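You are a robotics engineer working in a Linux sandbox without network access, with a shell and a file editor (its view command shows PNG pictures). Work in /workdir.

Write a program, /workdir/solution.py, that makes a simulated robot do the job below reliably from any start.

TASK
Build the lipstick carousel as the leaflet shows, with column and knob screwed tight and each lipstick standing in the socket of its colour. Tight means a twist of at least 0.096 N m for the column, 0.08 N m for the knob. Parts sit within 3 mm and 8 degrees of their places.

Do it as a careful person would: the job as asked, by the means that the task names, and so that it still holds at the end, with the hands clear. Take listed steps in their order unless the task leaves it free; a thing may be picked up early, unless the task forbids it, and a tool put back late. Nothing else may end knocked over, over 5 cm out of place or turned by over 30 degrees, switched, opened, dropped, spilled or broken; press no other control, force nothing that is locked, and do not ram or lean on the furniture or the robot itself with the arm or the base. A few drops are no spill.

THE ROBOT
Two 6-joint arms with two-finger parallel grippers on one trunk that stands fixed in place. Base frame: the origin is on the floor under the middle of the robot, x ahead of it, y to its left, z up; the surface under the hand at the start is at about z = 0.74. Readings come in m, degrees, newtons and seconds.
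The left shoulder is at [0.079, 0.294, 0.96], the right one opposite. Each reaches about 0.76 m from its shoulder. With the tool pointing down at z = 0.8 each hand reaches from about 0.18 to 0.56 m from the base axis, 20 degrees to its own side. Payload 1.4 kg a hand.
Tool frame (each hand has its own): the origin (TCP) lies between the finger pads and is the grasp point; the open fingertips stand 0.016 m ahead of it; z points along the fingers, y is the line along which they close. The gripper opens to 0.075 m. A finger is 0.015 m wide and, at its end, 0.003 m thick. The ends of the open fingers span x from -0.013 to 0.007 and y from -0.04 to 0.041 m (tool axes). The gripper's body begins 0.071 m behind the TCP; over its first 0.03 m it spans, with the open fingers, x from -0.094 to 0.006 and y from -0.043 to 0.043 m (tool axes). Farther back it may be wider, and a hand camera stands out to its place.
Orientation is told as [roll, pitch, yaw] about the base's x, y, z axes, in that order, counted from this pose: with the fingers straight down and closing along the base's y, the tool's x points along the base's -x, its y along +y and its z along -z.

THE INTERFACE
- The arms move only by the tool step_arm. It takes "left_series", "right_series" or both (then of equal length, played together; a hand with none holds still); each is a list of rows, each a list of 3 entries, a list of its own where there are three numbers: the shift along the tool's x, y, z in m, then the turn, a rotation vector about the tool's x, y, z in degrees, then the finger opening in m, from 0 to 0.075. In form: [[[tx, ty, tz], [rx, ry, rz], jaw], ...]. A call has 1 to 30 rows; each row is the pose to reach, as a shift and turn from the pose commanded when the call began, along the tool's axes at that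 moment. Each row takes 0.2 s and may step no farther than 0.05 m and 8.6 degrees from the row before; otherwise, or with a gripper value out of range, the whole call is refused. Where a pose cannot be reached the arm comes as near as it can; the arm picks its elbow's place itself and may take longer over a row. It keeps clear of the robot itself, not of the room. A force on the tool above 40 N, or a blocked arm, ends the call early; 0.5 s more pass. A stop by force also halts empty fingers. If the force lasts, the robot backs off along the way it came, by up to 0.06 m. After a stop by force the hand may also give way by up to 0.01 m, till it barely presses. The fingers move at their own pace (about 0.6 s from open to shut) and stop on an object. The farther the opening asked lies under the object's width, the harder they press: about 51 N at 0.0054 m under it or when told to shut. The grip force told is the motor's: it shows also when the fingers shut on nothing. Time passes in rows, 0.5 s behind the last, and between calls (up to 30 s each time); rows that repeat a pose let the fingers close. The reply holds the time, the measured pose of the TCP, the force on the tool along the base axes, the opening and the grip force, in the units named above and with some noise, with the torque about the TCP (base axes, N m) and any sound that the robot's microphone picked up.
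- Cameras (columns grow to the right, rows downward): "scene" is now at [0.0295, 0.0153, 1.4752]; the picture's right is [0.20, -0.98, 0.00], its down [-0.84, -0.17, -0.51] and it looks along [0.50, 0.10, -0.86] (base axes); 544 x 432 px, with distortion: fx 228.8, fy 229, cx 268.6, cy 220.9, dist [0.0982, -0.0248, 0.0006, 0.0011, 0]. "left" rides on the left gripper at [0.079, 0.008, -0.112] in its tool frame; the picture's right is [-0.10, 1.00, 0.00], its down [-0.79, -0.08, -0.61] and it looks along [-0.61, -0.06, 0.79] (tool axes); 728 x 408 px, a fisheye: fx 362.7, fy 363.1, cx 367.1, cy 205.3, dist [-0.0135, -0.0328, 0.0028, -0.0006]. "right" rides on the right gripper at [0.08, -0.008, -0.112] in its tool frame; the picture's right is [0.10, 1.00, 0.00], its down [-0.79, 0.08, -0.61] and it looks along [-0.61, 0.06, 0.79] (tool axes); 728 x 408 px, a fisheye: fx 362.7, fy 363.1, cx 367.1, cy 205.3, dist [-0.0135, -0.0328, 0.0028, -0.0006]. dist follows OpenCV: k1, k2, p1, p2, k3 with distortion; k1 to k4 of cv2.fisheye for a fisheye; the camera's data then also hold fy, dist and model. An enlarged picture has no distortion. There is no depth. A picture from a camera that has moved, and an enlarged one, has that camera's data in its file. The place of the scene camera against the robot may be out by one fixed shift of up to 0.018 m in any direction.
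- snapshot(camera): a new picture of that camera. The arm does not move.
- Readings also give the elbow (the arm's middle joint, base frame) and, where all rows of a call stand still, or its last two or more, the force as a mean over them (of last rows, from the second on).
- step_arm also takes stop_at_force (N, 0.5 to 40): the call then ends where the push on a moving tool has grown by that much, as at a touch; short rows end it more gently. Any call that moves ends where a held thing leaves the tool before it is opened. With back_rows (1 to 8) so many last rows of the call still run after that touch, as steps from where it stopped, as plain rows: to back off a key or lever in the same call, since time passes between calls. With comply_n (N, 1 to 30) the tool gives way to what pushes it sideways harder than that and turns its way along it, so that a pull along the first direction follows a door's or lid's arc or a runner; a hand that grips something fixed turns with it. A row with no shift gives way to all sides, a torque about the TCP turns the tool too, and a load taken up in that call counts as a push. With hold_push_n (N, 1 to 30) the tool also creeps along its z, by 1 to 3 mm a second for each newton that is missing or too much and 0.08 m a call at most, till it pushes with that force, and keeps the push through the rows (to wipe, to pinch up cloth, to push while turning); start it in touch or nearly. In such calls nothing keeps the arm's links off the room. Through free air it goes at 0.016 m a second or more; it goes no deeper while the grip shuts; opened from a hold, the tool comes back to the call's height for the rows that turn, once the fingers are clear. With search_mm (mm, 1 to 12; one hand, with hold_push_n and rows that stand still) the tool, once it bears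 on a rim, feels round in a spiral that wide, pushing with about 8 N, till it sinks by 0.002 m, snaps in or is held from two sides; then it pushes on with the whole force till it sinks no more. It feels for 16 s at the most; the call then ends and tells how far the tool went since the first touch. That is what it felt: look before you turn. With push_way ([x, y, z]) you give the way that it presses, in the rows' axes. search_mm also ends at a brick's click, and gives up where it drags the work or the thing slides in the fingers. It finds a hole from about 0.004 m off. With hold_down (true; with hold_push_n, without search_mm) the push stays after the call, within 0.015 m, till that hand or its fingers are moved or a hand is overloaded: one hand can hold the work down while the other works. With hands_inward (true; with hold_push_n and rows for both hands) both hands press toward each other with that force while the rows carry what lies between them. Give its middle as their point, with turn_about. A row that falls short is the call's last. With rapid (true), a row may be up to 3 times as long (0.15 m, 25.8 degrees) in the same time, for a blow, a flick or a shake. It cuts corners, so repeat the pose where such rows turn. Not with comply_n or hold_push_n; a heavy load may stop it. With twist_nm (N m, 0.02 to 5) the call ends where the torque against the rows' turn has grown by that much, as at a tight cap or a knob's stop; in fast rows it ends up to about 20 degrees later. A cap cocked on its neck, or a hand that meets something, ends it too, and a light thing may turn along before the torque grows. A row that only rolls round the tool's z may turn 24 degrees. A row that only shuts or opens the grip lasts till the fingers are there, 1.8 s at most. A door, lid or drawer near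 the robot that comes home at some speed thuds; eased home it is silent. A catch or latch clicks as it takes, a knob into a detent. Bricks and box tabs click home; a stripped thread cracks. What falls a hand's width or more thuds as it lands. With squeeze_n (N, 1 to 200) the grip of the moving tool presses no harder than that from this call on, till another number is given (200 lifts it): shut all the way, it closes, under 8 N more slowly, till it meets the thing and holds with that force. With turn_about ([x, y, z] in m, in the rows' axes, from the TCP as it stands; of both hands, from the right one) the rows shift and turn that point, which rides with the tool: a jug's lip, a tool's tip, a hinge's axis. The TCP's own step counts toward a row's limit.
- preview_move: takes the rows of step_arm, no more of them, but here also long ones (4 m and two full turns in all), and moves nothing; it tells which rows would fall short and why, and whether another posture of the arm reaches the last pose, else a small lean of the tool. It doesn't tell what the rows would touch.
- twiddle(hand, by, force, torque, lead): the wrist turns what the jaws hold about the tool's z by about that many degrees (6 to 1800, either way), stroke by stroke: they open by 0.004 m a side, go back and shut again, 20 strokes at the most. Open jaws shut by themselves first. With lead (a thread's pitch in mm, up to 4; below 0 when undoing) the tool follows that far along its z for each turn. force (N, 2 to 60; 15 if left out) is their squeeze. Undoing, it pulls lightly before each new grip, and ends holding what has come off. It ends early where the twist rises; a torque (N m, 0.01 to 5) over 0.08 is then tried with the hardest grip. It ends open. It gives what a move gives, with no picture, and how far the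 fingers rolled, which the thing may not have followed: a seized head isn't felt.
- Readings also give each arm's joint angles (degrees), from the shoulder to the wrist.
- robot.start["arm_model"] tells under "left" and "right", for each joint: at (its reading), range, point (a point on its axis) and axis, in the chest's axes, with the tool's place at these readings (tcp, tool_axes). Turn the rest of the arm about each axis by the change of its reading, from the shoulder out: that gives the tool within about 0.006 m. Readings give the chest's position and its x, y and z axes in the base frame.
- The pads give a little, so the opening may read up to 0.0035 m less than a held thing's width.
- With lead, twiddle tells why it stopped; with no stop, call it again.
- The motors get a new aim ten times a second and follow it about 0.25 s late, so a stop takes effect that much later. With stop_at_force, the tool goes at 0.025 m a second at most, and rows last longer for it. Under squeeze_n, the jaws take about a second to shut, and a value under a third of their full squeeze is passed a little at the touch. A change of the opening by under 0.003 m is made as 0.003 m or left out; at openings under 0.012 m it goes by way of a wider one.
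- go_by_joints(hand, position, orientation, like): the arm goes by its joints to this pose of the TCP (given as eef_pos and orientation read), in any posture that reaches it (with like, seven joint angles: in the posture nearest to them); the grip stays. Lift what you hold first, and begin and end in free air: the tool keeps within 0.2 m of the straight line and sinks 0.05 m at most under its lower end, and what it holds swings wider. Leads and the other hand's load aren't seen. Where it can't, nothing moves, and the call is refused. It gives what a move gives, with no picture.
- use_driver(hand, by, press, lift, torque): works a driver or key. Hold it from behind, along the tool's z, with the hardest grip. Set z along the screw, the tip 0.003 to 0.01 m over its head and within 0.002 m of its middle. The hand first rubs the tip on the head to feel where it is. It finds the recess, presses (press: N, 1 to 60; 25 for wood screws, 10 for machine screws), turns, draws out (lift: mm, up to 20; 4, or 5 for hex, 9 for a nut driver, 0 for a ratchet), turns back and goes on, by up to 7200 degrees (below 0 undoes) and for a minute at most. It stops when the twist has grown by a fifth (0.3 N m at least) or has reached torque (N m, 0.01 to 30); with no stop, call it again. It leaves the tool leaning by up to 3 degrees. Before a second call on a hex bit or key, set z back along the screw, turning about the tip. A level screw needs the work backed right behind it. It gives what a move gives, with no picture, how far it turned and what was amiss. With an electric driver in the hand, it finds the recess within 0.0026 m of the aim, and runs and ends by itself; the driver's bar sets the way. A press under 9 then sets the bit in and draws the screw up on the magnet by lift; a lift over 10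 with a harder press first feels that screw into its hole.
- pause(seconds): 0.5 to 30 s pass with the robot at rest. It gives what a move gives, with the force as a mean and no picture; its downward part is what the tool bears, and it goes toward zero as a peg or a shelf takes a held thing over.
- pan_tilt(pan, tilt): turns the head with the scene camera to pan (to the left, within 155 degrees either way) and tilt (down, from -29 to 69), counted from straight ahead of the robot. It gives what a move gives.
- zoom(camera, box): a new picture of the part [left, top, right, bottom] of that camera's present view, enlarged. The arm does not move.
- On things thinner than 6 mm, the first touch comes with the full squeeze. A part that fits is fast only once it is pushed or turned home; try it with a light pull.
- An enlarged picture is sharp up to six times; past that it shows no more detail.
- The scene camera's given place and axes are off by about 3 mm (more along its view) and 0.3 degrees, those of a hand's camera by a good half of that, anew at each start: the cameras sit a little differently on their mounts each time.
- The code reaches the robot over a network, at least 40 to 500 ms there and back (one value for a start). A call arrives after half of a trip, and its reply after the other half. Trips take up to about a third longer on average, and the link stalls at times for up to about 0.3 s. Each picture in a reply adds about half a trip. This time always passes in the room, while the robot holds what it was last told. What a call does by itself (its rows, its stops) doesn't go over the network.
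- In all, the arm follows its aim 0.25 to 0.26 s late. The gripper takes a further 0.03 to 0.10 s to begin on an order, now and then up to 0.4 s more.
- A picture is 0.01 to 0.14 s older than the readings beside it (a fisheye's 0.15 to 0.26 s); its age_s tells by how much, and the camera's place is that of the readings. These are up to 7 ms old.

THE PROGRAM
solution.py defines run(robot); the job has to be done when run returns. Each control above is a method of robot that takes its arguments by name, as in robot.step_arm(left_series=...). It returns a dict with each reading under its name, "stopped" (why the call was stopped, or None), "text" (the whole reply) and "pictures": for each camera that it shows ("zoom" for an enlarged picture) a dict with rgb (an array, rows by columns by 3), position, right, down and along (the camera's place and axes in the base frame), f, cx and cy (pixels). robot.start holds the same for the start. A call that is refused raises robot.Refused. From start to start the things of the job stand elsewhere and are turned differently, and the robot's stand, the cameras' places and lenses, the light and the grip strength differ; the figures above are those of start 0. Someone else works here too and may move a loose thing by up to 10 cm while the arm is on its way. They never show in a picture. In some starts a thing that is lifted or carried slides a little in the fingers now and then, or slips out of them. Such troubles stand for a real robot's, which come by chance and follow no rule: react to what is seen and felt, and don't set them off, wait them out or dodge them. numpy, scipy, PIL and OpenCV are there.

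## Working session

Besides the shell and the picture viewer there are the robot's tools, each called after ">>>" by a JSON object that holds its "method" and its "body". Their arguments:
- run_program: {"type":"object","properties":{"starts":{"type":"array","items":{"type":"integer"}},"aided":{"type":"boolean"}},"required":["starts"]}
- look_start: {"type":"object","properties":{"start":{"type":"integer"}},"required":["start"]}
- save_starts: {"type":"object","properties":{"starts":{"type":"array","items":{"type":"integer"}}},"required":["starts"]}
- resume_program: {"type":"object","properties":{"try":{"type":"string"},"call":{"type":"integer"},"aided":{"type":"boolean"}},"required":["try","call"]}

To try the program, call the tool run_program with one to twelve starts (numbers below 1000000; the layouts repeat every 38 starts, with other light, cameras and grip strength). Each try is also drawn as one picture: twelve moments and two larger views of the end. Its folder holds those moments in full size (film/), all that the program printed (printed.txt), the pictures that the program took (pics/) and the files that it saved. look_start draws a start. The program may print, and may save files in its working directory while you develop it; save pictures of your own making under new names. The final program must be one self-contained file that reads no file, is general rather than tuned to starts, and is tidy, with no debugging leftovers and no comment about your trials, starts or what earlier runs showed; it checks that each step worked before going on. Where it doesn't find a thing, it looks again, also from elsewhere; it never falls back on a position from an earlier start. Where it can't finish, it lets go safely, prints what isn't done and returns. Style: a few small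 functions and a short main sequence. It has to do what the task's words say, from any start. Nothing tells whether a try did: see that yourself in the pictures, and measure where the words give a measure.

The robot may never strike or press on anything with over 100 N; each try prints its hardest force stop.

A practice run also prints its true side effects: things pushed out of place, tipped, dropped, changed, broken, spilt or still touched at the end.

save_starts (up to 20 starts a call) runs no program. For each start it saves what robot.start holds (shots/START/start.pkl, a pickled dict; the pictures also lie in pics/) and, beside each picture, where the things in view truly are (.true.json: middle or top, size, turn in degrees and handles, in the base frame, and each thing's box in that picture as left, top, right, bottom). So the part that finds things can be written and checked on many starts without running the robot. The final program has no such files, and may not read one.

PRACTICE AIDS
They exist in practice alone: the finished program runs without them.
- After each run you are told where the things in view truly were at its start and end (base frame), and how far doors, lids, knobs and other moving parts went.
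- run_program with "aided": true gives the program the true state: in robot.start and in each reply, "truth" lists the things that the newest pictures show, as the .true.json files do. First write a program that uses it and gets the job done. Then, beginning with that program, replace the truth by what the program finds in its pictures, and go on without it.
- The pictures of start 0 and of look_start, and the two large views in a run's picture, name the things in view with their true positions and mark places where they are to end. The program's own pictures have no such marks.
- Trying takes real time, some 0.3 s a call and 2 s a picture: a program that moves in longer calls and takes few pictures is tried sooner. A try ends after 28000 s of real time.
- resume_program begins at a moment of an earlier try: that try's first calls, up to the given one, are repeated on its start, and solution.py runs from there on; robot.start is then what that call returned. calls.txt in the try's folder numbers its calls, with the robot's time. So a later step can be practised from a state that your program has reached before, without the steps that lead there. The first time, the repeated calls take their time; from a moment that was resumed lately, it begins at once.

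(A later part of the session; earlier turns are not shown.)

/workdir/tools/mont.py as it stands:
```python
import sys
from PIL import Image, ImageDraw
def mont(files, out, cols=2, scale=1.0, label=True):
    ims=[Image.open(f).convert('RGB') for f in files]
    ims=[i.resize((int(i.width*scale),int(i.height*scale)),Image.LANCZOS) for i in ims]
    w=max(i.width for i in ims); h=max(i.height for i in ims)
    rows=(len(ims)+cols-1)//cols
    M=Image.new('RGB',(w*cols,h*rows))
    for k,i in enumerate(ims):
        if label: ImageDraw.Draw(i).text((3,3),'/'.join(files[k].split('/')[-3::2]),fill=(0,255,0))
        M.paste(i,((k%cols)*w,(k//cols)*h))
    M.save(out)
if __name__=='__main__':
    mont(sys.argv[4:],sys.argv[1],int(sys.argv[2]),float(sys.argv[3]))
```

View /workdir/view/a.png

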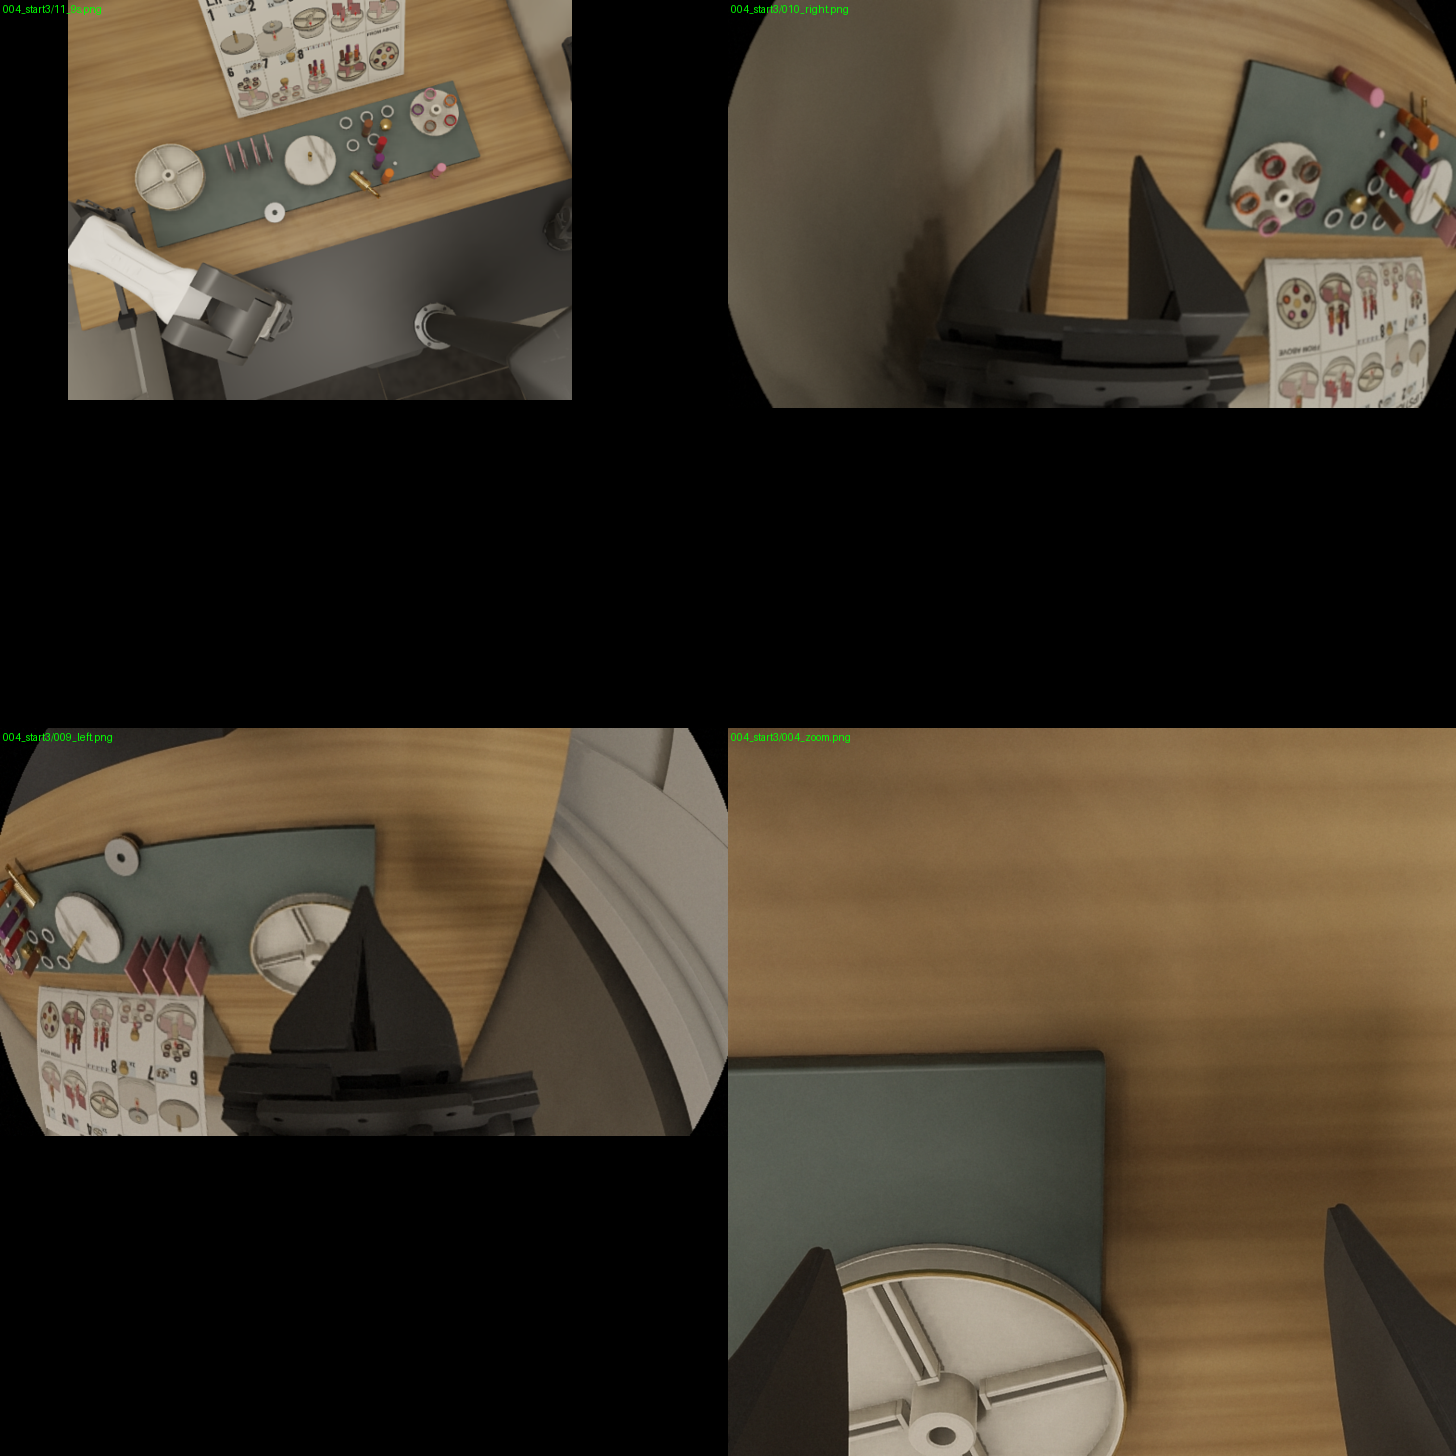

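```bash
cd /workdir
cat > tools/cam.py <<'EOF'
import numpy as np, json, pickle, cv2
from scipy.spatial.transform import Rotation as Rot
def load(path):
    p=json.load(open(path.replace('.png','.json'))); p['rgb']=cv2.imread(path)[:,:,::-1].copy(); return p
def campose(p):
    T=np.eye(4); R=np.array([p['right'],p['down'],p['along']],float).T
    T[:3,:3]=Rot.from_matrix(R).as_matrix(); T[:3,3]=p['position']; return T
def proj(p,X,T=None):
    T=campose(p) if T is None else T
    c=(np.asarray(X,float)-T[:3,3])@T[:3,:3]
    x,y,z=c[...,0],c[...,1],c[...,2]
    m=p.get('model')
    if m=='fisheye':
        r=np.hypot(x,y)+1e-12; t=np.arctan2(r,z); k=p['dist']
        s=t*(1+k[0]*t**2+k[1]*t**4+k[2]*t**6+k[3]*t**8)/r; a,b=x*s,y*s
    else:
        a,b=x/z,y/z
        if m=='radial':
            k1,k2,p1,p2,k3=p['dist']; r2=a*a+b*b; s=1+k1*r2+k2*r2**2+k3*r2**3
            a,b=a*s+2*p1*a*b+p2*(r2+2*a*a), b*s+p1*(r2+2*b*b)+2*p2*a*b
    return np.stack([p['f']*a+p['cx'],p.get('fy',p['f'])*b+p['cy']],-1)
def ray(p,uv,T=None):
    T=campose(p) if T is None else T
    uv=np.asarray(uv,float).reshape(-1,1,2); K=np.array([[p['f'],0,p['cx']],[0,p.get('fy',p['f']),p['cy']],[0,0,1]])
    m=p.get('model')
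    if m=='fisheye': n=cv2.fisheye.undistortPoints(uv,K,np.array(p['dist'],float))
    else: n=cv2.undistortPoints(uv,K,np.array(p.get('dist',[0,0,0,0,0]),float))
    d=np.c_[n.reshape(-1,2),np.ones(len(n))]@T[:3,:3].T
    return d/np.linalg.norm(d,axis=1,keepdims=True)
def onplane(p,uv,z,T=None):
    T=campose(p) if T is None else T
    d=ray(p,uv,T); return T[:3,3]+d*((z-T[2,3])/d[:,2:3])
def truth(i):
    T={}
    for c in ('scene','left','right'):
        for o in json.load(open(f'/workdir/shots/{i}/pics/000_{c}.true.json'))['things']: T[(o['name'],tuple(o['centre']))]=o
    return list(T.values())
def board(i):
    o=[o for o in truth(i) if o['name']=='carousel foot'][0]
    B=np.eye(4); B[:3,:3]=Rot.from_euler('z',o['yaw']+90,degrees=True).as_matrix(); B[:2,3]=o['centre'][:2]; B[2,3]=0.752
    return B
def ortho(p,T,z,xr,yr,res):
    xs=np.arange(xr[1],xr[0],-res); ys=np.arange(yr[1],yr[0],-res)
    X=np.stack(np.broadcast_arrays(xs[:,None],ys[None,:],z),-1)
    uv=proj(p,X,T).astype(np.float32)
    return cv2.remap(p['rgb'],uv[...,0],uv[...,1],cv2.INTER_CUBIC)
EOF
python3 - <<'EOF'
import sys; sys.path.insert(0,'tools')
from cam import *
ims=[]
for i in (4,5,7,11):
    p=load(f'shots/{i}/pics/000_scene.png'); B=board(i); T=np.linalg.inv(B)@campose(p)
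    im=ortho(p,T,-0.012,(-0.3,0.6),(-0.75,0.8),0.002)
    for x in np.arange(-0.3,0.6,0.1): cv2.line(im,(0,int((0.6-x)/0.002)),(10,int((0.6-x)/0.002)),(0,255,0))
    for y in np.arange(-0.7,0.8,0.1): cv2.line(im,(int((0.8-y)/0.002),0),(int((0.8-y)/0.002),10),(0,255,0))
    cv2.drawMarker(im,(400,300),(0,255,0))
    ims.append(im)
cv2.imwrite('view/a.png',np.vstack([np.hstack(ims[:2]),np.hstack(ims[2:])])[:,:,::-1])
EOF
python3 tools/mont.py view/b.png 2 1.4 shots/{1,11,14,42}/pics/000_scene.png
```

```text
(no output)
```

View /workdir/view/a.png

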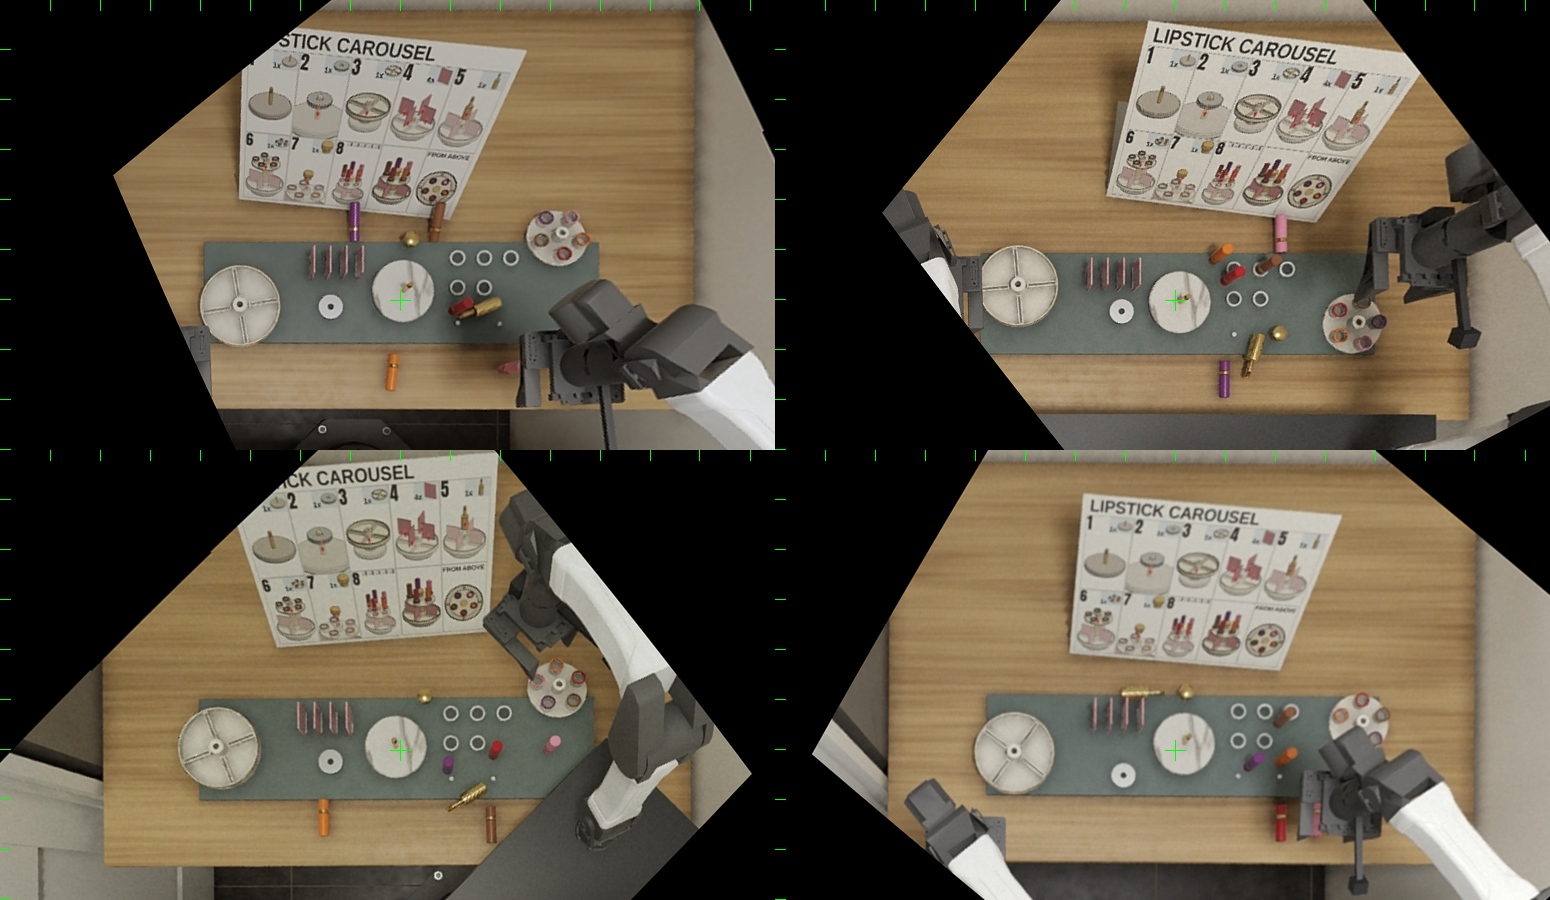

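View /workdir/view/b.png

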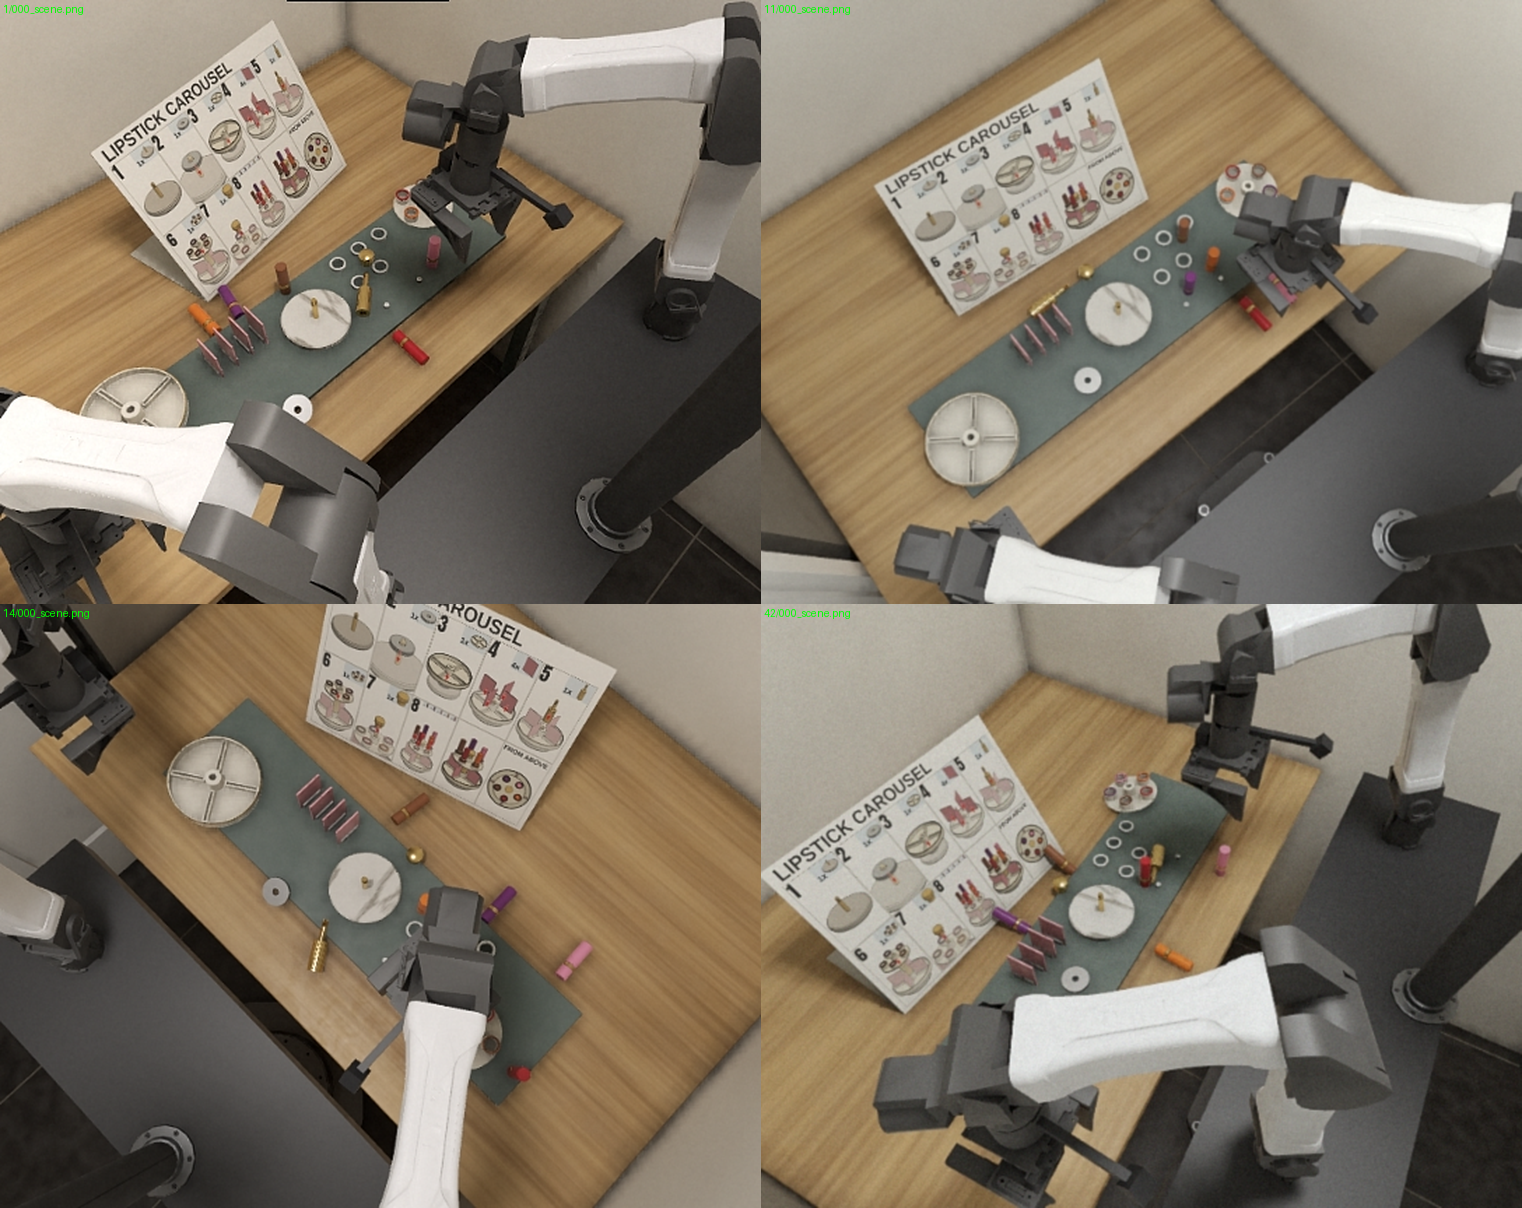

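```bash
cd /workdir; cat > tools/kin.py <<'EOF'
import numpy as np
from scipy.spatial.transform import Rotation as Rot
R0=np.diag([-1.,1,-1])
J=[0,1,3,4,5,6]
def mat(R=np.eye(3),p=(0,0,0)):
    T=np.eye(4); T[:3,:3]=R; T[:3,3]=p; return T
def rv(v): return Rot.from_rotvec(v).as_matrix()
def pose(r,h): return mat(Rot.from_euler('xyz',r[h+'_orientation'],degrees=True).as_matrix()@R0, r[h+'_eef_pos'])
def tool(p,rpy): return mat(Rot.from_euler('xyz',rpy,degrees=True).as_matrix()@R0,p)
class Kin:
    def __init__(s,start,h):
        m=start['arm_model'][h]
        s.q0=np.radians(m['at'])[J]; s.lim=np.radians(m['range'])[J]
        s.pt=np.array(m['point'])[J]+[0,0,0.96]; s.ax=np.array(m['axis'])[J]; s.ax/=np.linalg.norm(s.ax,axis=1,keepdims=True)
        s.T0=mat(Rot.from_matrix(np.array(m['tool_axes']).T).as_matrix(),np.array(m['tcp'])+[0,0,0.96])
    def chain(s,q):
        T=np.eye(4); P=[];A=[]
        for i in range(6):
            P.append(T[:3,:3]@s.pt[i]+T[:3,3]); A.append(T[:3,:3]@s.ax[i])
            R=rv(s.ax[i]*(q[i]-s.q0[i])); T=T@mat(R,s.pt[i]-R@s.pt[i])
        return T@s.T0,np.array(P),np.array(A)
    def ik(s,T,q):
        q=q.copy()
        for _ in range(60):
            F,P,A=s.chain(q)
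            e=np.r_[T[:3,3]-F[:3,3],0.3*Rot.from_matrix(T[:3,:3]@F[:3,:3].T).as_rotvec()]
            if np.linalg.norm(e)<1e-6: break
            Jm=np.c_[np.cross(A,F[:3,3]-P),0.3*A].T
            d=np.linalg.solve(Jm.T@Jm+1e-5*np.eye(6),Jm.T@e); d*=min(1,0.4/np.abs(d).max())
            q=np.clip(q+d,s.lim[:,0],s.lim[:,1])
        return q,np.linalg.norm(e)
EOF
cat > tools/drive.py <<'EOF'
import numpy as np
from kin import *
class Hand:
    def __init__(s,robot,h):
        s.robot=robot; s.h=h; s.r=robot.start; s.cmd=pose(s.r,h); s.jaw=0.075; s.kin=Kin(robot.start,h)
    def q(s): return np.radians(s.r[s.h+'_joint angles'])[J]
    def now(s): return pose(s.r,s.h)
    def go(s,T,jaw=None,hold=1,step=0.04,**kw):
        if jaw is not None: s.jaw=jaw
        D=np.linalg.inv(s.cmd)@T; w=np.degrees(Rot.from_matrix(D[:3,:3]).as_rotvec())
        n=max(1,int(np.ceil(max(np.linalg.norm(D[:3,3])/step,np.linalg.norm(w)/8))))
        rows=[[(D[:3,3]*min(k,n)/n).tolist(),(w*min(k,n)/n).tolist(),s.jaw] for k in range(1,n+1+hold)]
        s.r=s.robot.step_arm(**{s.h+'_series':rows},**kw); s.cmd=T
        E=np.linalg.inv(T)@s.now()
        extra=[k for k in s.r if ' ' in k and not any(k.endswith(x) for x in ('angles','mean force','z of','position','axes','tilt'))]
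        print(s.h,'t',s.r['clock'],'err mm',np.round((s.now()-T)[:3,3]*1000,1),'deg',np.round(np.degrees(Rot.from_matrix(E[:3,:3]).as_rotvec()),2),'F',s.r[s.h+'_force'],'w',s.r[s.h+'_gripper_width'],s.r['stopped'],extra)
        return s.r
EOF
cat > solution.py <<'EOF'
import sys; sys.path.insert(0,'/workdir/tools')
import numpy as np, pickle
from drive import *
def run(robot):
    foot=np.array([o for o in robot.start['truth'] if o['name']=='carousel foot'][0]['centre'])
    H={h:Hand(robot,h) for h in ('left','right')}
    rng=np.random.default_rng(1); log=[]
    def shot(h):
        a=robot.snapshot(camera=h)['pictures'][h]
        log.append(dict(h=h,r={k:v for k,v in H[h].r.items() if k!='pictures'},cmd=H[h].cmd,pic=a))
    for h,sg in (('left',1),('right',-1)):
        o='right' if h=='left' else 'left'
        H[o].go(tool([0.28,-sg*0.3+(0.1 if o=='left' else 0.05),1.0],[0,0,0]))
        n=0
        while n<22:
            p=np.array([foot[0]+rng.uniform(-0.13,0.03),foot[1]+sg*rng.uniform(-0.06,0.2),rng.uniform(0.87,0.97)])
            rpy=[rng.uniform(-30,30),rng.uniform(-20,15),rng.uniform(-50,50)] if n%2 else [0,0,rng.uniform(-60,60)]
            T=tool(p,rpy); q,e=H[h].kin.ik(T,H[h].q())
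            if e>1e-4 or np.min(np.minimum(q-H[h].kin.lim[:,0],H[h].kin.lim[:,1]-q))<0.05: continue
            H[h].go(T,hold=2); shot(h); n+=1
            if n%6==0:
                for d in ([0,0.005,0],[0,-0.005,0],[0.005,0,0],[-0.005,0,0]):
                    H[h].go(H[h].cmd@mat(p=d),hold=2); shot(h)
    pickle.dump(dict(log=log,start=robot.start),open('log.pkl','wb'))
EOF
```

```text
(no output)
```

>>> {"method": "run_program", "body": {"starts": [16,10], "aided": true}}

```text
start 16: the program ran to its end; ended at 197 s after 138 calls; force stops 0; side effects: none; picture: runs/005_start16/film.png
truly, at the start (base frame, m): bearing ring middle [0.42, 0.291, 0.756], turned -169.0 degrees; lower tier middle [0.517, 0.482, 0.767], turned 81.0 degrees; divider middle [0.528, 0.318, 0.782], turned 0.0 degrees; divider middle [0.528, 0.288, 0.782], turned 0.0 degrees; divider middle [0.528, 0.258, 0.782], turned 0.0 degrees; divider middle [0.528, 0.228, 0.782], turned 0.0 degrees; upper tier middle [0.516, -0.138, 0.764], turned -94.0 degrees; lipstick middle [0.45, -0.245, 0.788], turned 127.0 degrees; lipstick middle [0.493, 0.351, 0.788], turned -180.0 degrees; lipstick middle [0.608, -0.143, 0.776], turned -125.0 degrees; lipstick middle [0.575, 0.156, 0.788], turned 90.0 degrees; lipstick middle [0.546, -0.02, 0.788], turned -90.0 degrees; column middle [0.418, 0.032, 0.795], turned -90.0 degrees; knob middle [0.337, -0.03, 0.754], turned -111.0 degrees; carousel foot middle [0.48, 0.14, 0.785], turned -90.0 degrees; carousel board middle [0.48, 0.14, 0.752], turned -90.0 degrees
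truly, at the end (base frame, m): bearing ring middle [0.42, 0.291, 0.756], turned -169.0 degrees; lower tier middle [0.517, 0.482, 0.767], turned 81.0 degrees; divider middle [0.528, 0.318, 0.782], turned 0.0 degrees; divider middle [0.528, 0.288, 0.782], turned 0.0 degrees; divider middle [0.528, 0.258, 0.782], turned 0.0 degrees; divider middle [0.528, 0.228, 0.782], turned 0.0 degrees; upper tier middle [0.516, -0.138, 0.764], turned -94.0 degrees; lipstick middle [0.45, -0.245, 0.788], turned 127.0 degrees; lipstick middle [0.493, 0.351, 0.788], turned -180.0 degrees; lipstick middle [0.608, -0.143, 0.776], turned -125.0 degrees; lipstick middle [0.575, 0.156, 0.788], turned 90.0 degrees; lipstick middle [0.546, -0.02, 0.788], turned -90.0 degrees; column middle [0.418, 0.032, 0.795], turned -90.0 degrees; knob middle [0.337, -0.03, 0.754], turned -111.0 degrees; carousel foot middle [0.48, 0.14, 0.785], turned -90.0 degrees; carousel board middle [0.48, 0.14, 0.752], turned -90.0 degrees
truly, parts that move: bathroom door turns from 0 (shut) to 100 (open) degrees: 0 at the start, 0 to 0 on the way, 0 at the end
t t 128.9 err mm [-1.3  0.2 -2.3] deg [-0.18  0.24 -0.19] F [1.4, 3.2, 0.8] w 0.075 None []
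right t 130.9 err mm [-0.   0.   0.7] deg [-0.08 -0.2   0.05] F [-3.3, -3.6, -0.4] w 0.075 None []
right t 135.2 err mm [ 3.5  2.  -0.7] deg [-0.9  -0.3  -0.28] F [0.6, 1.2, 0.7] w 0.075 None []
right t 137.9 err mm [-1.1  0.  -0.6] deg [0.03 0.01 0.05] F [1.7, 1.2, 1.4] w 0.075 None []
right t 141.7 err mm [ 7.9  4.2 -0.5] deg [ 0.2  -1.9   0.23] F [-3.1, -3.6, -2.1] w 0.075 None []
right t 144.2 err mm [-0.1 -1.4 -1. ] deg [0.11 0.21 0.28] F [4.5, 2.0, 0.9] w 0.075 None []
right t 148.5 err mm [10.1  8.4 -0.2] deg [-3.5  -0.19 -0.35] F [-5.4, -5.8, -3.4] w 0.075 None []
right t 151.6 err mm [-2.4 -1.5 -1.2] deg [0.35 0.21 0.21] F [3.2, 2.7, -0.5] w 0.075 None []
right t 153.7 err mm [-0.4 -0.3  1.5] deg [-0.07  0.05 -0.11] F [-2.2, -1.5, -0.3] w 0.075 None []
right t 155.7 err mm [-0.7 -0.1 -0.1] deg [0.25 0.13 0.16] F [2.5, 3.4, 0.2] w 0.075 None []
right t 157.8 err mm [-0.9 -0.4 -0.6] deg [ 0.22  0.36 -0.05] F [2.7, 1.3, 0.3] w 0.075 None []
right t 159.9 err mm [-0.8  1.4  2.1] deg [-0.06  0.   -0.02] F [-2.6, -2.4, 0.3] w 0.075 None []
right t 162.8 err mm [-0.5  0.2  1.5] deg [-0.3   0.   -0.16] F [-2.0, -1.4, -0.9] w 0.075 None []
right t 165.8 err mm [-0.5 -0.4 -0.2] deg [ 0.5   0.18 -0.08] F [1.8, 1.6, -0.2] w 0.075 None []
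right t 168.7 err mm [0.7 1.9 1.2] deg [-0.4  -0.1   0.12] F [-3.3, -2.9, -0.5] w 0.075 None []
right t 171.6 err mm [ 0.6 -3.3 -0.6] deg [0.23 0.11 0.17] F [3.2, 3.3, -0.3] w 0.075 None []
right t 174.6 err mm [1.3 1.1 1.8] deg [-0.4  -0.    0.08] F [-3.6, -2.6, -0.7] w 0.075 None []
right t 177.3 err mm [ 6.1  1.9 -4.5] deg [-0.54 -1.02 -0.33] F [-4.0, -3.0, -2.3] w 0.075 None []
right t 179.4 err mm [17.8  8.6 -1.3] deg [-2.63 -3.62 -0.48] F [-6.5, -4.6, -3.8] w 0.075 None []
right t 181.5 err mm [ 7.8  3.5 -2.1] deg [-0.93 -1.45 -0.08] F [4.1, 2.9, 0.0] w 0.075 None []
right t 183.6 err mm [ 0.3 -1.5 -1.5] deg [ 0.37  0.26 -0.09] F [4.7, 2.9, 0.9] w 0.075 None []
right t 185.6 err mm [6.1 3.2 0.2] deg [-0.83 -1.45 -0.08] F [-5.5, -3.7, -2.3] w 0.075 None []
right t 187.9 err mm [-1.5  0.3 -1.9] deg [-0.3   0.   -0.02] F [4.7, 3.5, 1.2] w 0.075 None []
right t 190.6 err mm [-3.   0.7 -2. ] deg [ 0.19  0.15 -0.09] F [1.5, 1.3, 0.4] w 0.075 None []
right t 193.1 err mm [-3.1  0.9 -4.5] deg [ 0.2  0.2 -0.2] F [4.7, 3.9, 0.7] w 0.075 None []
right t 196.2 err mm [ 1.4 -1.6  0.3] deg [ 0.09  0.06 -0.11] F [0.9, 1.0, 0.5] w 0.075 None []

start 10: the program ran to its end; ended at 182 s after 138 calls; force stops 0; side effects: none; picture: runs/005_start10/film.png
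truly, at the start (base frame, m): bearing ring middle [0.368, 0.258, 0.756], turned -90.0 degrees; lower tier middle [0.436, 0.461, 0.767], turned 48.0 degrees; divider middle [0.478, 0.318, 0.782], turned 0.0 degrees; divider middle [0.478, 0.288, 0.782], turned 0.0 degrees; divider middle [0.478, 0.258, 0.782], turned 0.0 degrees; divider middle [0.478, 0.228, 0.782], turned 0.0 degrees; upper tier middle [0.484, -0.207, 0.764], turned 110.0 degrees; lipstick middle [0.384, 0.009, 0.788], turned 39.0 degrees; lipstick middle [0.452, 0.053, 0.788], turned 116.0 degrees; lipstick middle [0.279, -0.156, 0.75], turned 91.0 degrees; lipstick middle [0.434, 0.006, 0.788], turned 45.0 degrees; lipstick middle [0.491, -0.046, 0.788], turned -63.0 degrees; column middle [0.619, -0.063, 0.752], turned -16.0 degrees; knob middle [0.285, -0.027, 0.754], turned -122.0 degrees; carousel foot middle [0.43, 0.14, 0.785], turned -90.0 degrees; carousel board middle [0.43, 0.14, 0.752], turned -90.0 degrees
truly, at the end (base frame, m): bearing ring middle [0.368, 0.258, 0.756], turned -90.0 degrees; lower tier middle [0.436, 0.461, 0.767], turned 48.0 degrees; divider middle [0.478, 0.318, 0.782], turned 0.0 degrees; divider middle [0.478, 0.288, 0.782], turned 0.0 degrees; divider middle [0.478, 0.258, 0.782], turned 0.0 degrees; divider middle [0.478, 0.228, 0.782], turned 0.0 degrees; upper tier middle [0.484, -0.207, 0.764], turned 110.0 degrees; lipstick middle [0.384, 0.009, 0.788], turned 39.0 degrees; lipstick middle [0.452, 0.053, 0.788], turned 116.0 degrees; lipstick middle [0.279, -0.156, 0.75], turned 91.0 degrees; lipstick middle [0.434, 0.006, 0.788], turned 45.0 degrees; lipstick middle [0.491, -0.046, 0.788], turned -63.0 degrees; column middle [0.619, -0.063,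 0.752], turned -16.0 degrees; knob middle [0.285, -0.027, 0.754], turned -122.0 degrees; carousel foot middle [0.43, 0.14, 0.785], turned -90.0 degrees; carousel board middle [0.43, 0.14, 0.752], turned -90.0 degrees
7] deg [ 0.11  0.1  -0.09] F [3.9, 2.8, 0.0] w 0.0749 None []
right t 118.3 err mm [0.1 1.2 0.3] deg [-0.09 -0.26  0.1 ] F [-2.3, -2.0, -0.7] w 0.0749 None []
right t 121.1 err mm [2.1 0.8 0. ] deg [ 0.1 -0.2  0. ] F [1.3, 0.6, 1.1] w 0.0749 None []
right t 123.3 err mm [ 2.2  0.6 -0.7] deg [0.12 0.   0.08] F [-0.4, 0.2, 0.3] w 0.0749 None []
right t 126.6 err mm [ 0.7 -0.1  1.3] deg [-0.2  -0.4   0.38] F [-2.0, -4.2, -0.8] w 0.0749 None []
right t 130.5 err mm [-0.6 -0.5 -1.1] deg [ 0.37  0.24 -0.36] F [-0.6, 1.0, -0.5] w 0.0749 None []
right t 134.8 err mm [0.9 0.4 0.6] deg [-0.1  -0.1   0.13] F [-2.1, -1.5, -0.8] w 0.0749 None []
right t 137.9 err mm [ 0.2 -0.8  0.2] deg [-0.32 -0.18  0.1 ] F [-2.9, -3.7, -2.0] w 0.0749 None []
right t 139.8 err mm [-0.4 -1.2  0. ] deg [-0.24 -0.21  0.  ] F [-2.9, -4.4, -0.9] w 0.0749 None []
right t 141.7 err mm [-0.2 -1.  -1.1] deg [-0.1   0.04  0.12] F [-4.1, -4.7, -2.0] w 0.0749 None []
right t 143.6 err mm [ 0.2 -2.2 -1.4] deg [ 0.08  0.2  -0.04] F [2.8, 2.5, 0.1] w 0.0749 None []
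right t 145.4 err mm [ 0.3 -0.2  0.5] deg [-0.19 -0.11  0.28] F [-3.0, -2.6, -1.2] w 0.0749 None []
right t 147.7 err mm [0.3 0.4 0.8] deg [ 0.1 -0.1  0.1] F [2.4, 0.9, 0.8] w 0.0749 None []
right t 150.4 err mm [-1.3 -0.9  0.5] deg [ 0.15 -0.02 -0.26] F [1.1, 1.3, 0.2] w 0.0749 None []
right t 153.1 err mm [-2.1  0.4  1.6] deg [-0.3 -0.1  0. ] F [-4.2, -1.9, 0.0] w 0.0749 None []
right t 155.7 err mm [-1.5 -0.4 -1.1] deg [0.3  0.03 0.14] F [1.7, 1.3, -0.5] w 0.0749 None []
right t 159.0 err mm [-0.5  0.2 -0.5] deg [ 0.    0.   -0.04] F [-0.3, -1.5, 0.0] w 0.0749 None []
right t 161.8 err mm [ 0.  -0.4 -1. ] deg [ 0.48 -0.23  0.19] F [3.7, 2.7, -1.0] w 0.0749 None []
right t 163.7 err mm [ 0.3 -0.6  0.3] deg [ 0.17 -0.27  0.06] F [-1.2, -1.2, -1.5] w 0.0749 None []
right t 165.6 err mm [-0.5 -0.3 -1.9] deg [ 0.57 -0.14  0.24] F [2.5, 1.3, -1.2] w 0.0749 None []
right t 167.5 err mm [ 1.1 -0.3 -1.5] deg [ 0.45 -0.05  0.07] F [2.3, 1.5, -0.8] w 0.0749 None []
right t 169.4 err mm [1.3 1.  0.6] deg [ 0.18 -0.32  0.14] F [-2.9, -1.4, 0.3] w 0.0749 None []
right t 172.0 err mm [1.4 1.  0.5] deg [-0.2   0.1  -0.23] F [-4.1, -4.5, -1.4] w 0.0749 None []
right t 175.2 err mm [-0.  -1.2 -0.3] deg [-0.23  0.27 -0.03] F [1.2, 2.0, 0.0] w 0.0749 None []
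right t 178.6 err mm [-1.4 -0.5  1.2] deg [ 0.2  -0.   -0.06] F [-3.2, -1.9, -1.1] w 0.0749 None []
right t 181.4 err mm [-0.  -1.3  1.1] deg [ 0.33 -0.36 -0.  ] F [-2.4, -1.9, -0.1] w 0.0749 None []
```

```bash
cd /workdir; ls runs; d=$(ls -d runs/*start16 | tail -1); head -40 $d/printed.txt
```

```text
002_start0
004_start3
005_start10
005_start16
right t 2.0 err mm [ 0.8 -1.3 -2.1] deg [ 0.1 -0.4 -0.1] F [2.5, 1.0, 1.3] w 0.075 None []
left t 4.7 err mm [-1.7 -4.1  0.3] deg [-0.1  -0.1   0.34] F [-2.5, -0.7, 0.3] w 0.075 None []
left t 9.1 err mm [-0.3 -0.5 -1.6] deg [-0.15 -0.04 -0.04] F [-3.2, 1.5, -0.6] w 0.075 None []
left t 13.1 err mm [-0.7  0.6  1.2] deg [0.3  0.   0.21] F [0.2, 0.0, 0.1] w 0.075 None []
left t 16.6 err mm [ 0.1  1.2 -1.7] deg [ 0.07  0.17 -0.08] F [2.0, 0.3, -0.2] w 0.075 None []
left t 20.6 err mm [-0.1  0.4  0.7] deg [ 0.2  -0.1   0.19] F [-3.7, 0.8, -0.9] w 0.075 None []
left t 23.3 err mm [-0.5  1.3 -0.5] deg [-0.34 -0.26 -0.14] F [2.6, -0.2, 0.2] w 0.075 None []
left t 25.4 err mm [-0.2 -0.3  0.1] deg [-0.31 -0.14 -0.07] F [1.6, -0.4, 0.0] w 0.075 None []
left t 27.4 err mm [-0.9  0.2  1.5] deg [-0.06 -0.29  0.16] F [-2.7, 0.6, -1.6] w 0.075 None []
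left t 29.6 err mm [-1.5 -0.7  0.5] deg [-0.14  0.02  0.19] F [3.2, -0.3, 0.8] w 0.075 None []
left t 31.6 err mm [-0.5 -0.9  0.9] deg [-0.01 -0.34 -0.03] F [-3.0, -0.2, -0.2] w 0.075 None []
left t 34.5 err mm [-1.1  2.8  2.9] deg [ 0.1 -0.3  0.1] F [-2.7, 0.7, 0.4] w 0.075 None []
left t 38.5 err mm [-1.7  2.4 -1.7] deg [ 0.    0.13 -0.16] F [-0.5, 0.5, -0.6] w 0.075 None []
left t 40.8 err mm [-4.3  0.4 -2.2] deg [ 0.1  -0.1   0.11] F [-2.8, 1.0, -1.0] w 0.075 None []
left t 44.5 err mm [-0.1 -0.5 -1.4] deg [0.1  0.01 0.06] F [3.1, -1.1, 1.4] w 0.075 None []
left t 47.0 err mm [0.6 0.5 1.2] deg [ 0.1  -0.2  -0.22] F [-0.2, 0.6, -0.7] w 0.075 None []
left t 50.1 err mm [ 1.5  1.  -1.1] deg [ 0.2  -0.11 -0.15] F [2.2, -1.5, -0.2] w 0.075 None []
left t 52.2 err mm [ 1.3  0.1 -0.8] deg [ 0.17 -0.07 -0.23] F [1.2, -1.1, -0.3] w 0.075 None []
left t 54.3 err mm [ 0.5 -0.   0.2] deg [ 0.23 -0.07 -0.01] F [-0.6, -0.1, 0.6] w 0.075 None []
left t 56.4 err mm [-0.2 -0.3 -0.9] deg [0.15 0.06 0.17] F [3.5, -0.4, 0.6] w 0.075 None []
left t 58.4 err mm [-1.2 -0.  -1.4] deg [ 0.2  -0.11 -0.15] F [-1.5, 0.6, -0.8] w 0.075 None []
left t 61.7 err mm [-0.6  0.2  0.6] deg [-0.   -0.2  -0.04] F [-3.9, -1.1, -1.0] w 0.075 None []
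left t 65.1 err mm [-0.2  0.5  1.1] deg [0.1 0.1 0.1] F [-1.4, 0.2, 0.1] w 0.075 None []
left t 68.0 err mm [-0.5  0.2 -2.4] deg [0.   0.   0.05] F [-1.9, -0.2, 0.1] w 0.075 None []
left t 71.1 err mm [0.9 1.5 2.6] deg [-0.17 -0.2   0.33] F [0.0, 0.5, 0.6] w 0.075 None []
left t 74.3 err mm [-1.5 -0.4  1.9] deg [0.1  0.   0.11] F [-0.8, -0.1, 1.4] w 0.075 None []
left t 76.7 err mm [ 0.1  2.2 -1.7] deg [-0.12  0.32 -0.19] F [-2.6, 0.2, -2.2] w 0.075 None []
left t 78.8 err mm [2.1 1.3 0.1] deg [-0.22 -0.06 -0.07] F [-2.4, -0.4, -0.2] w 0.075 None []
left t 81.0 err mm [ 2.9  0.8 -0.3] deg [-0.07  0.03  0.21] F [-0.9, -0.2, -1.4] w 0.075 None []
left t 83.0 err mm [ 1.5  0.8 -0.4] deg [-0.07  0.13  0.18] F [2.1, 0.4, -0.7] w 0.075 None []
left t 85.2 err mm [1.  0.9 0.9] deg [-0.07 -0.16  0.27] F [-2.1, 0.9, 0.9] w 0.075 None []
left t 88.6 err mm [-1.3 -0.8 -2.6] deg [0.1  0.1  0.06] F [-1.4, -0.7, -1.6] w 0.075 None []
left t 91.1 err mm [ 0.8 -1.1  0.4] deg [-0.35  0.01 -0.21] F [1.6, -0.2, -0.6] w 0.075 None []
left t 94.9 err mm [ 0.3 -0.9  0.2] deg [ 0.1  -0.1  -0.21] F [-0.4, 0.7, -0.5] w 0.075 None []
left t 99.3 err mm [-0.6  0.2  0.1] deg [ 0.21 -0.18  0.33] F [-1.8, 1.3, 0.0] w 0.075 None []
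left t 102.3 err mm [ 0.6  0.4 -2. ] deg [-0.6 -0.1 -0.3] F [1.5, 0.7, -0.6] w 0.075 None []
right t 105.2 err mm [3.2 2.4 2.3] deg [ 0.1  -0.3  -0.01] F [-4.7, -4.0, -1.2] w 0.075 None []
right t 109.3 err mm [ 9.8 10.4  0.5] deg [-3.54 -0.47  0.81] F [-4.0, -4.3, -2.1] w 0.075 None []
right t 112.3 err mm [ 0.   0.5 -0.3] deg [0.   0.   0.14] F [2.7, 0.8, 0.6] w 0.075 None []
right t 114.9 err mm [-0.4 -0.4 -0.6] deg [-0.09  0.23 -0.26] F [1.6, 2.1, -0.4] w 0.075 None []
```

```bash
cd /workdir; d=runs/005_start16; f=($(ls $d/pics/*_left.png | sed -n '2p;3p;5p;12p;14p;23p') $(ls $d/pics/*_right.png | sed -n '2p;4p;6p;13p;15p;24p')); python3 tools/mont.py view/a.png 3 0.8 ${f[@]}; python3 - <<'EOF'
import sys; sys.path.insert(0,'tools')
import pickle; from kin import *
L=pickle.load(open('runs/005_start16/log.pkl','rb'))
for e in L['log']:
    h=e['h']; T=pose(e['r'],h); d=np.linalg.norm((T-e['cmd'])[:3,3])
    if d>0.005: print(h,e['r'][h+'_eef_pos'],e['r'][h+'_orientation'],e['r'][h+'_joint angles'],round(d,4))
for h in ('left','right'):
    K=Kin(L['start'],h)
    E=[np.linalg.inv(K.chain(np.radians(e['r'][h+'_joint angles'])[J])[0])@pose(e['r'],h) for e in L['log'] if e['h']==h]
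    print(np.std([x[:3,3] for x in E],0)*1000, np.mean([x[:3,3] for x in E],0)*1000)
EOF
```

```text
right [0.364, 0.0942, 0.9077] [2.4, -16.0, -28.6] [52.6, 54.5, 0.0, 40.1, 80.5, 105.4, 80.3] 0.0143
right [0.392, 0.0018, 0.8973] [-0.2, -1.9, 49.3] [42.9, 53.8, 0.0, 44.7, 79.5, 90.0, -6.4] 0.009
right [0.4218, 0.0488, 0.8948] [3.5, -0.2, -47.6] [38.9, 55.7, 0.0, 42.2, 78.7, 90.0, 86.6] 0.0131
right [0.4536, -0.0156, 0.8874] [6.5, -2.5, -5.3] [31.5, 58.2, 0.0, 39.1, 76.9, 86.3, 36.9] 0.0078
right [0.4658, -0.0039, 0.8911] [8.6, -5.1, -5.5] [31.9, 59.6, 0.0, 35.3, 75.8, 86.3, 37.3] 0.0199
right [0.4553, -0.014, 0.8898] [6.9, -2.9, -5.6] [31.5, 58.2, 0.0, 38.4, 76.9, 86.3, 37.1] 0.0088
right [0.4536, -0.0143, 0.8921] [6.8, -2.9, -5.6] [31.6, 57.6, 0.0, 39.0, 77.0, 86.3, 37.2] 0.0069
right [0.3703, -0.0231, 0.9088] [-0.2, 0.2, -27.0] [36.3, 38.2, 0.0, 69.7, 72.3, 89.9, 63.3] 0.0055
[0.21884124 0.25075106 0.18981243] [-0.02649321 -0.08685359  0.01114167]
[0.27443716 0.28472969 0.3089875 ] [0.01405401 0.00258485 0.08373039]
```

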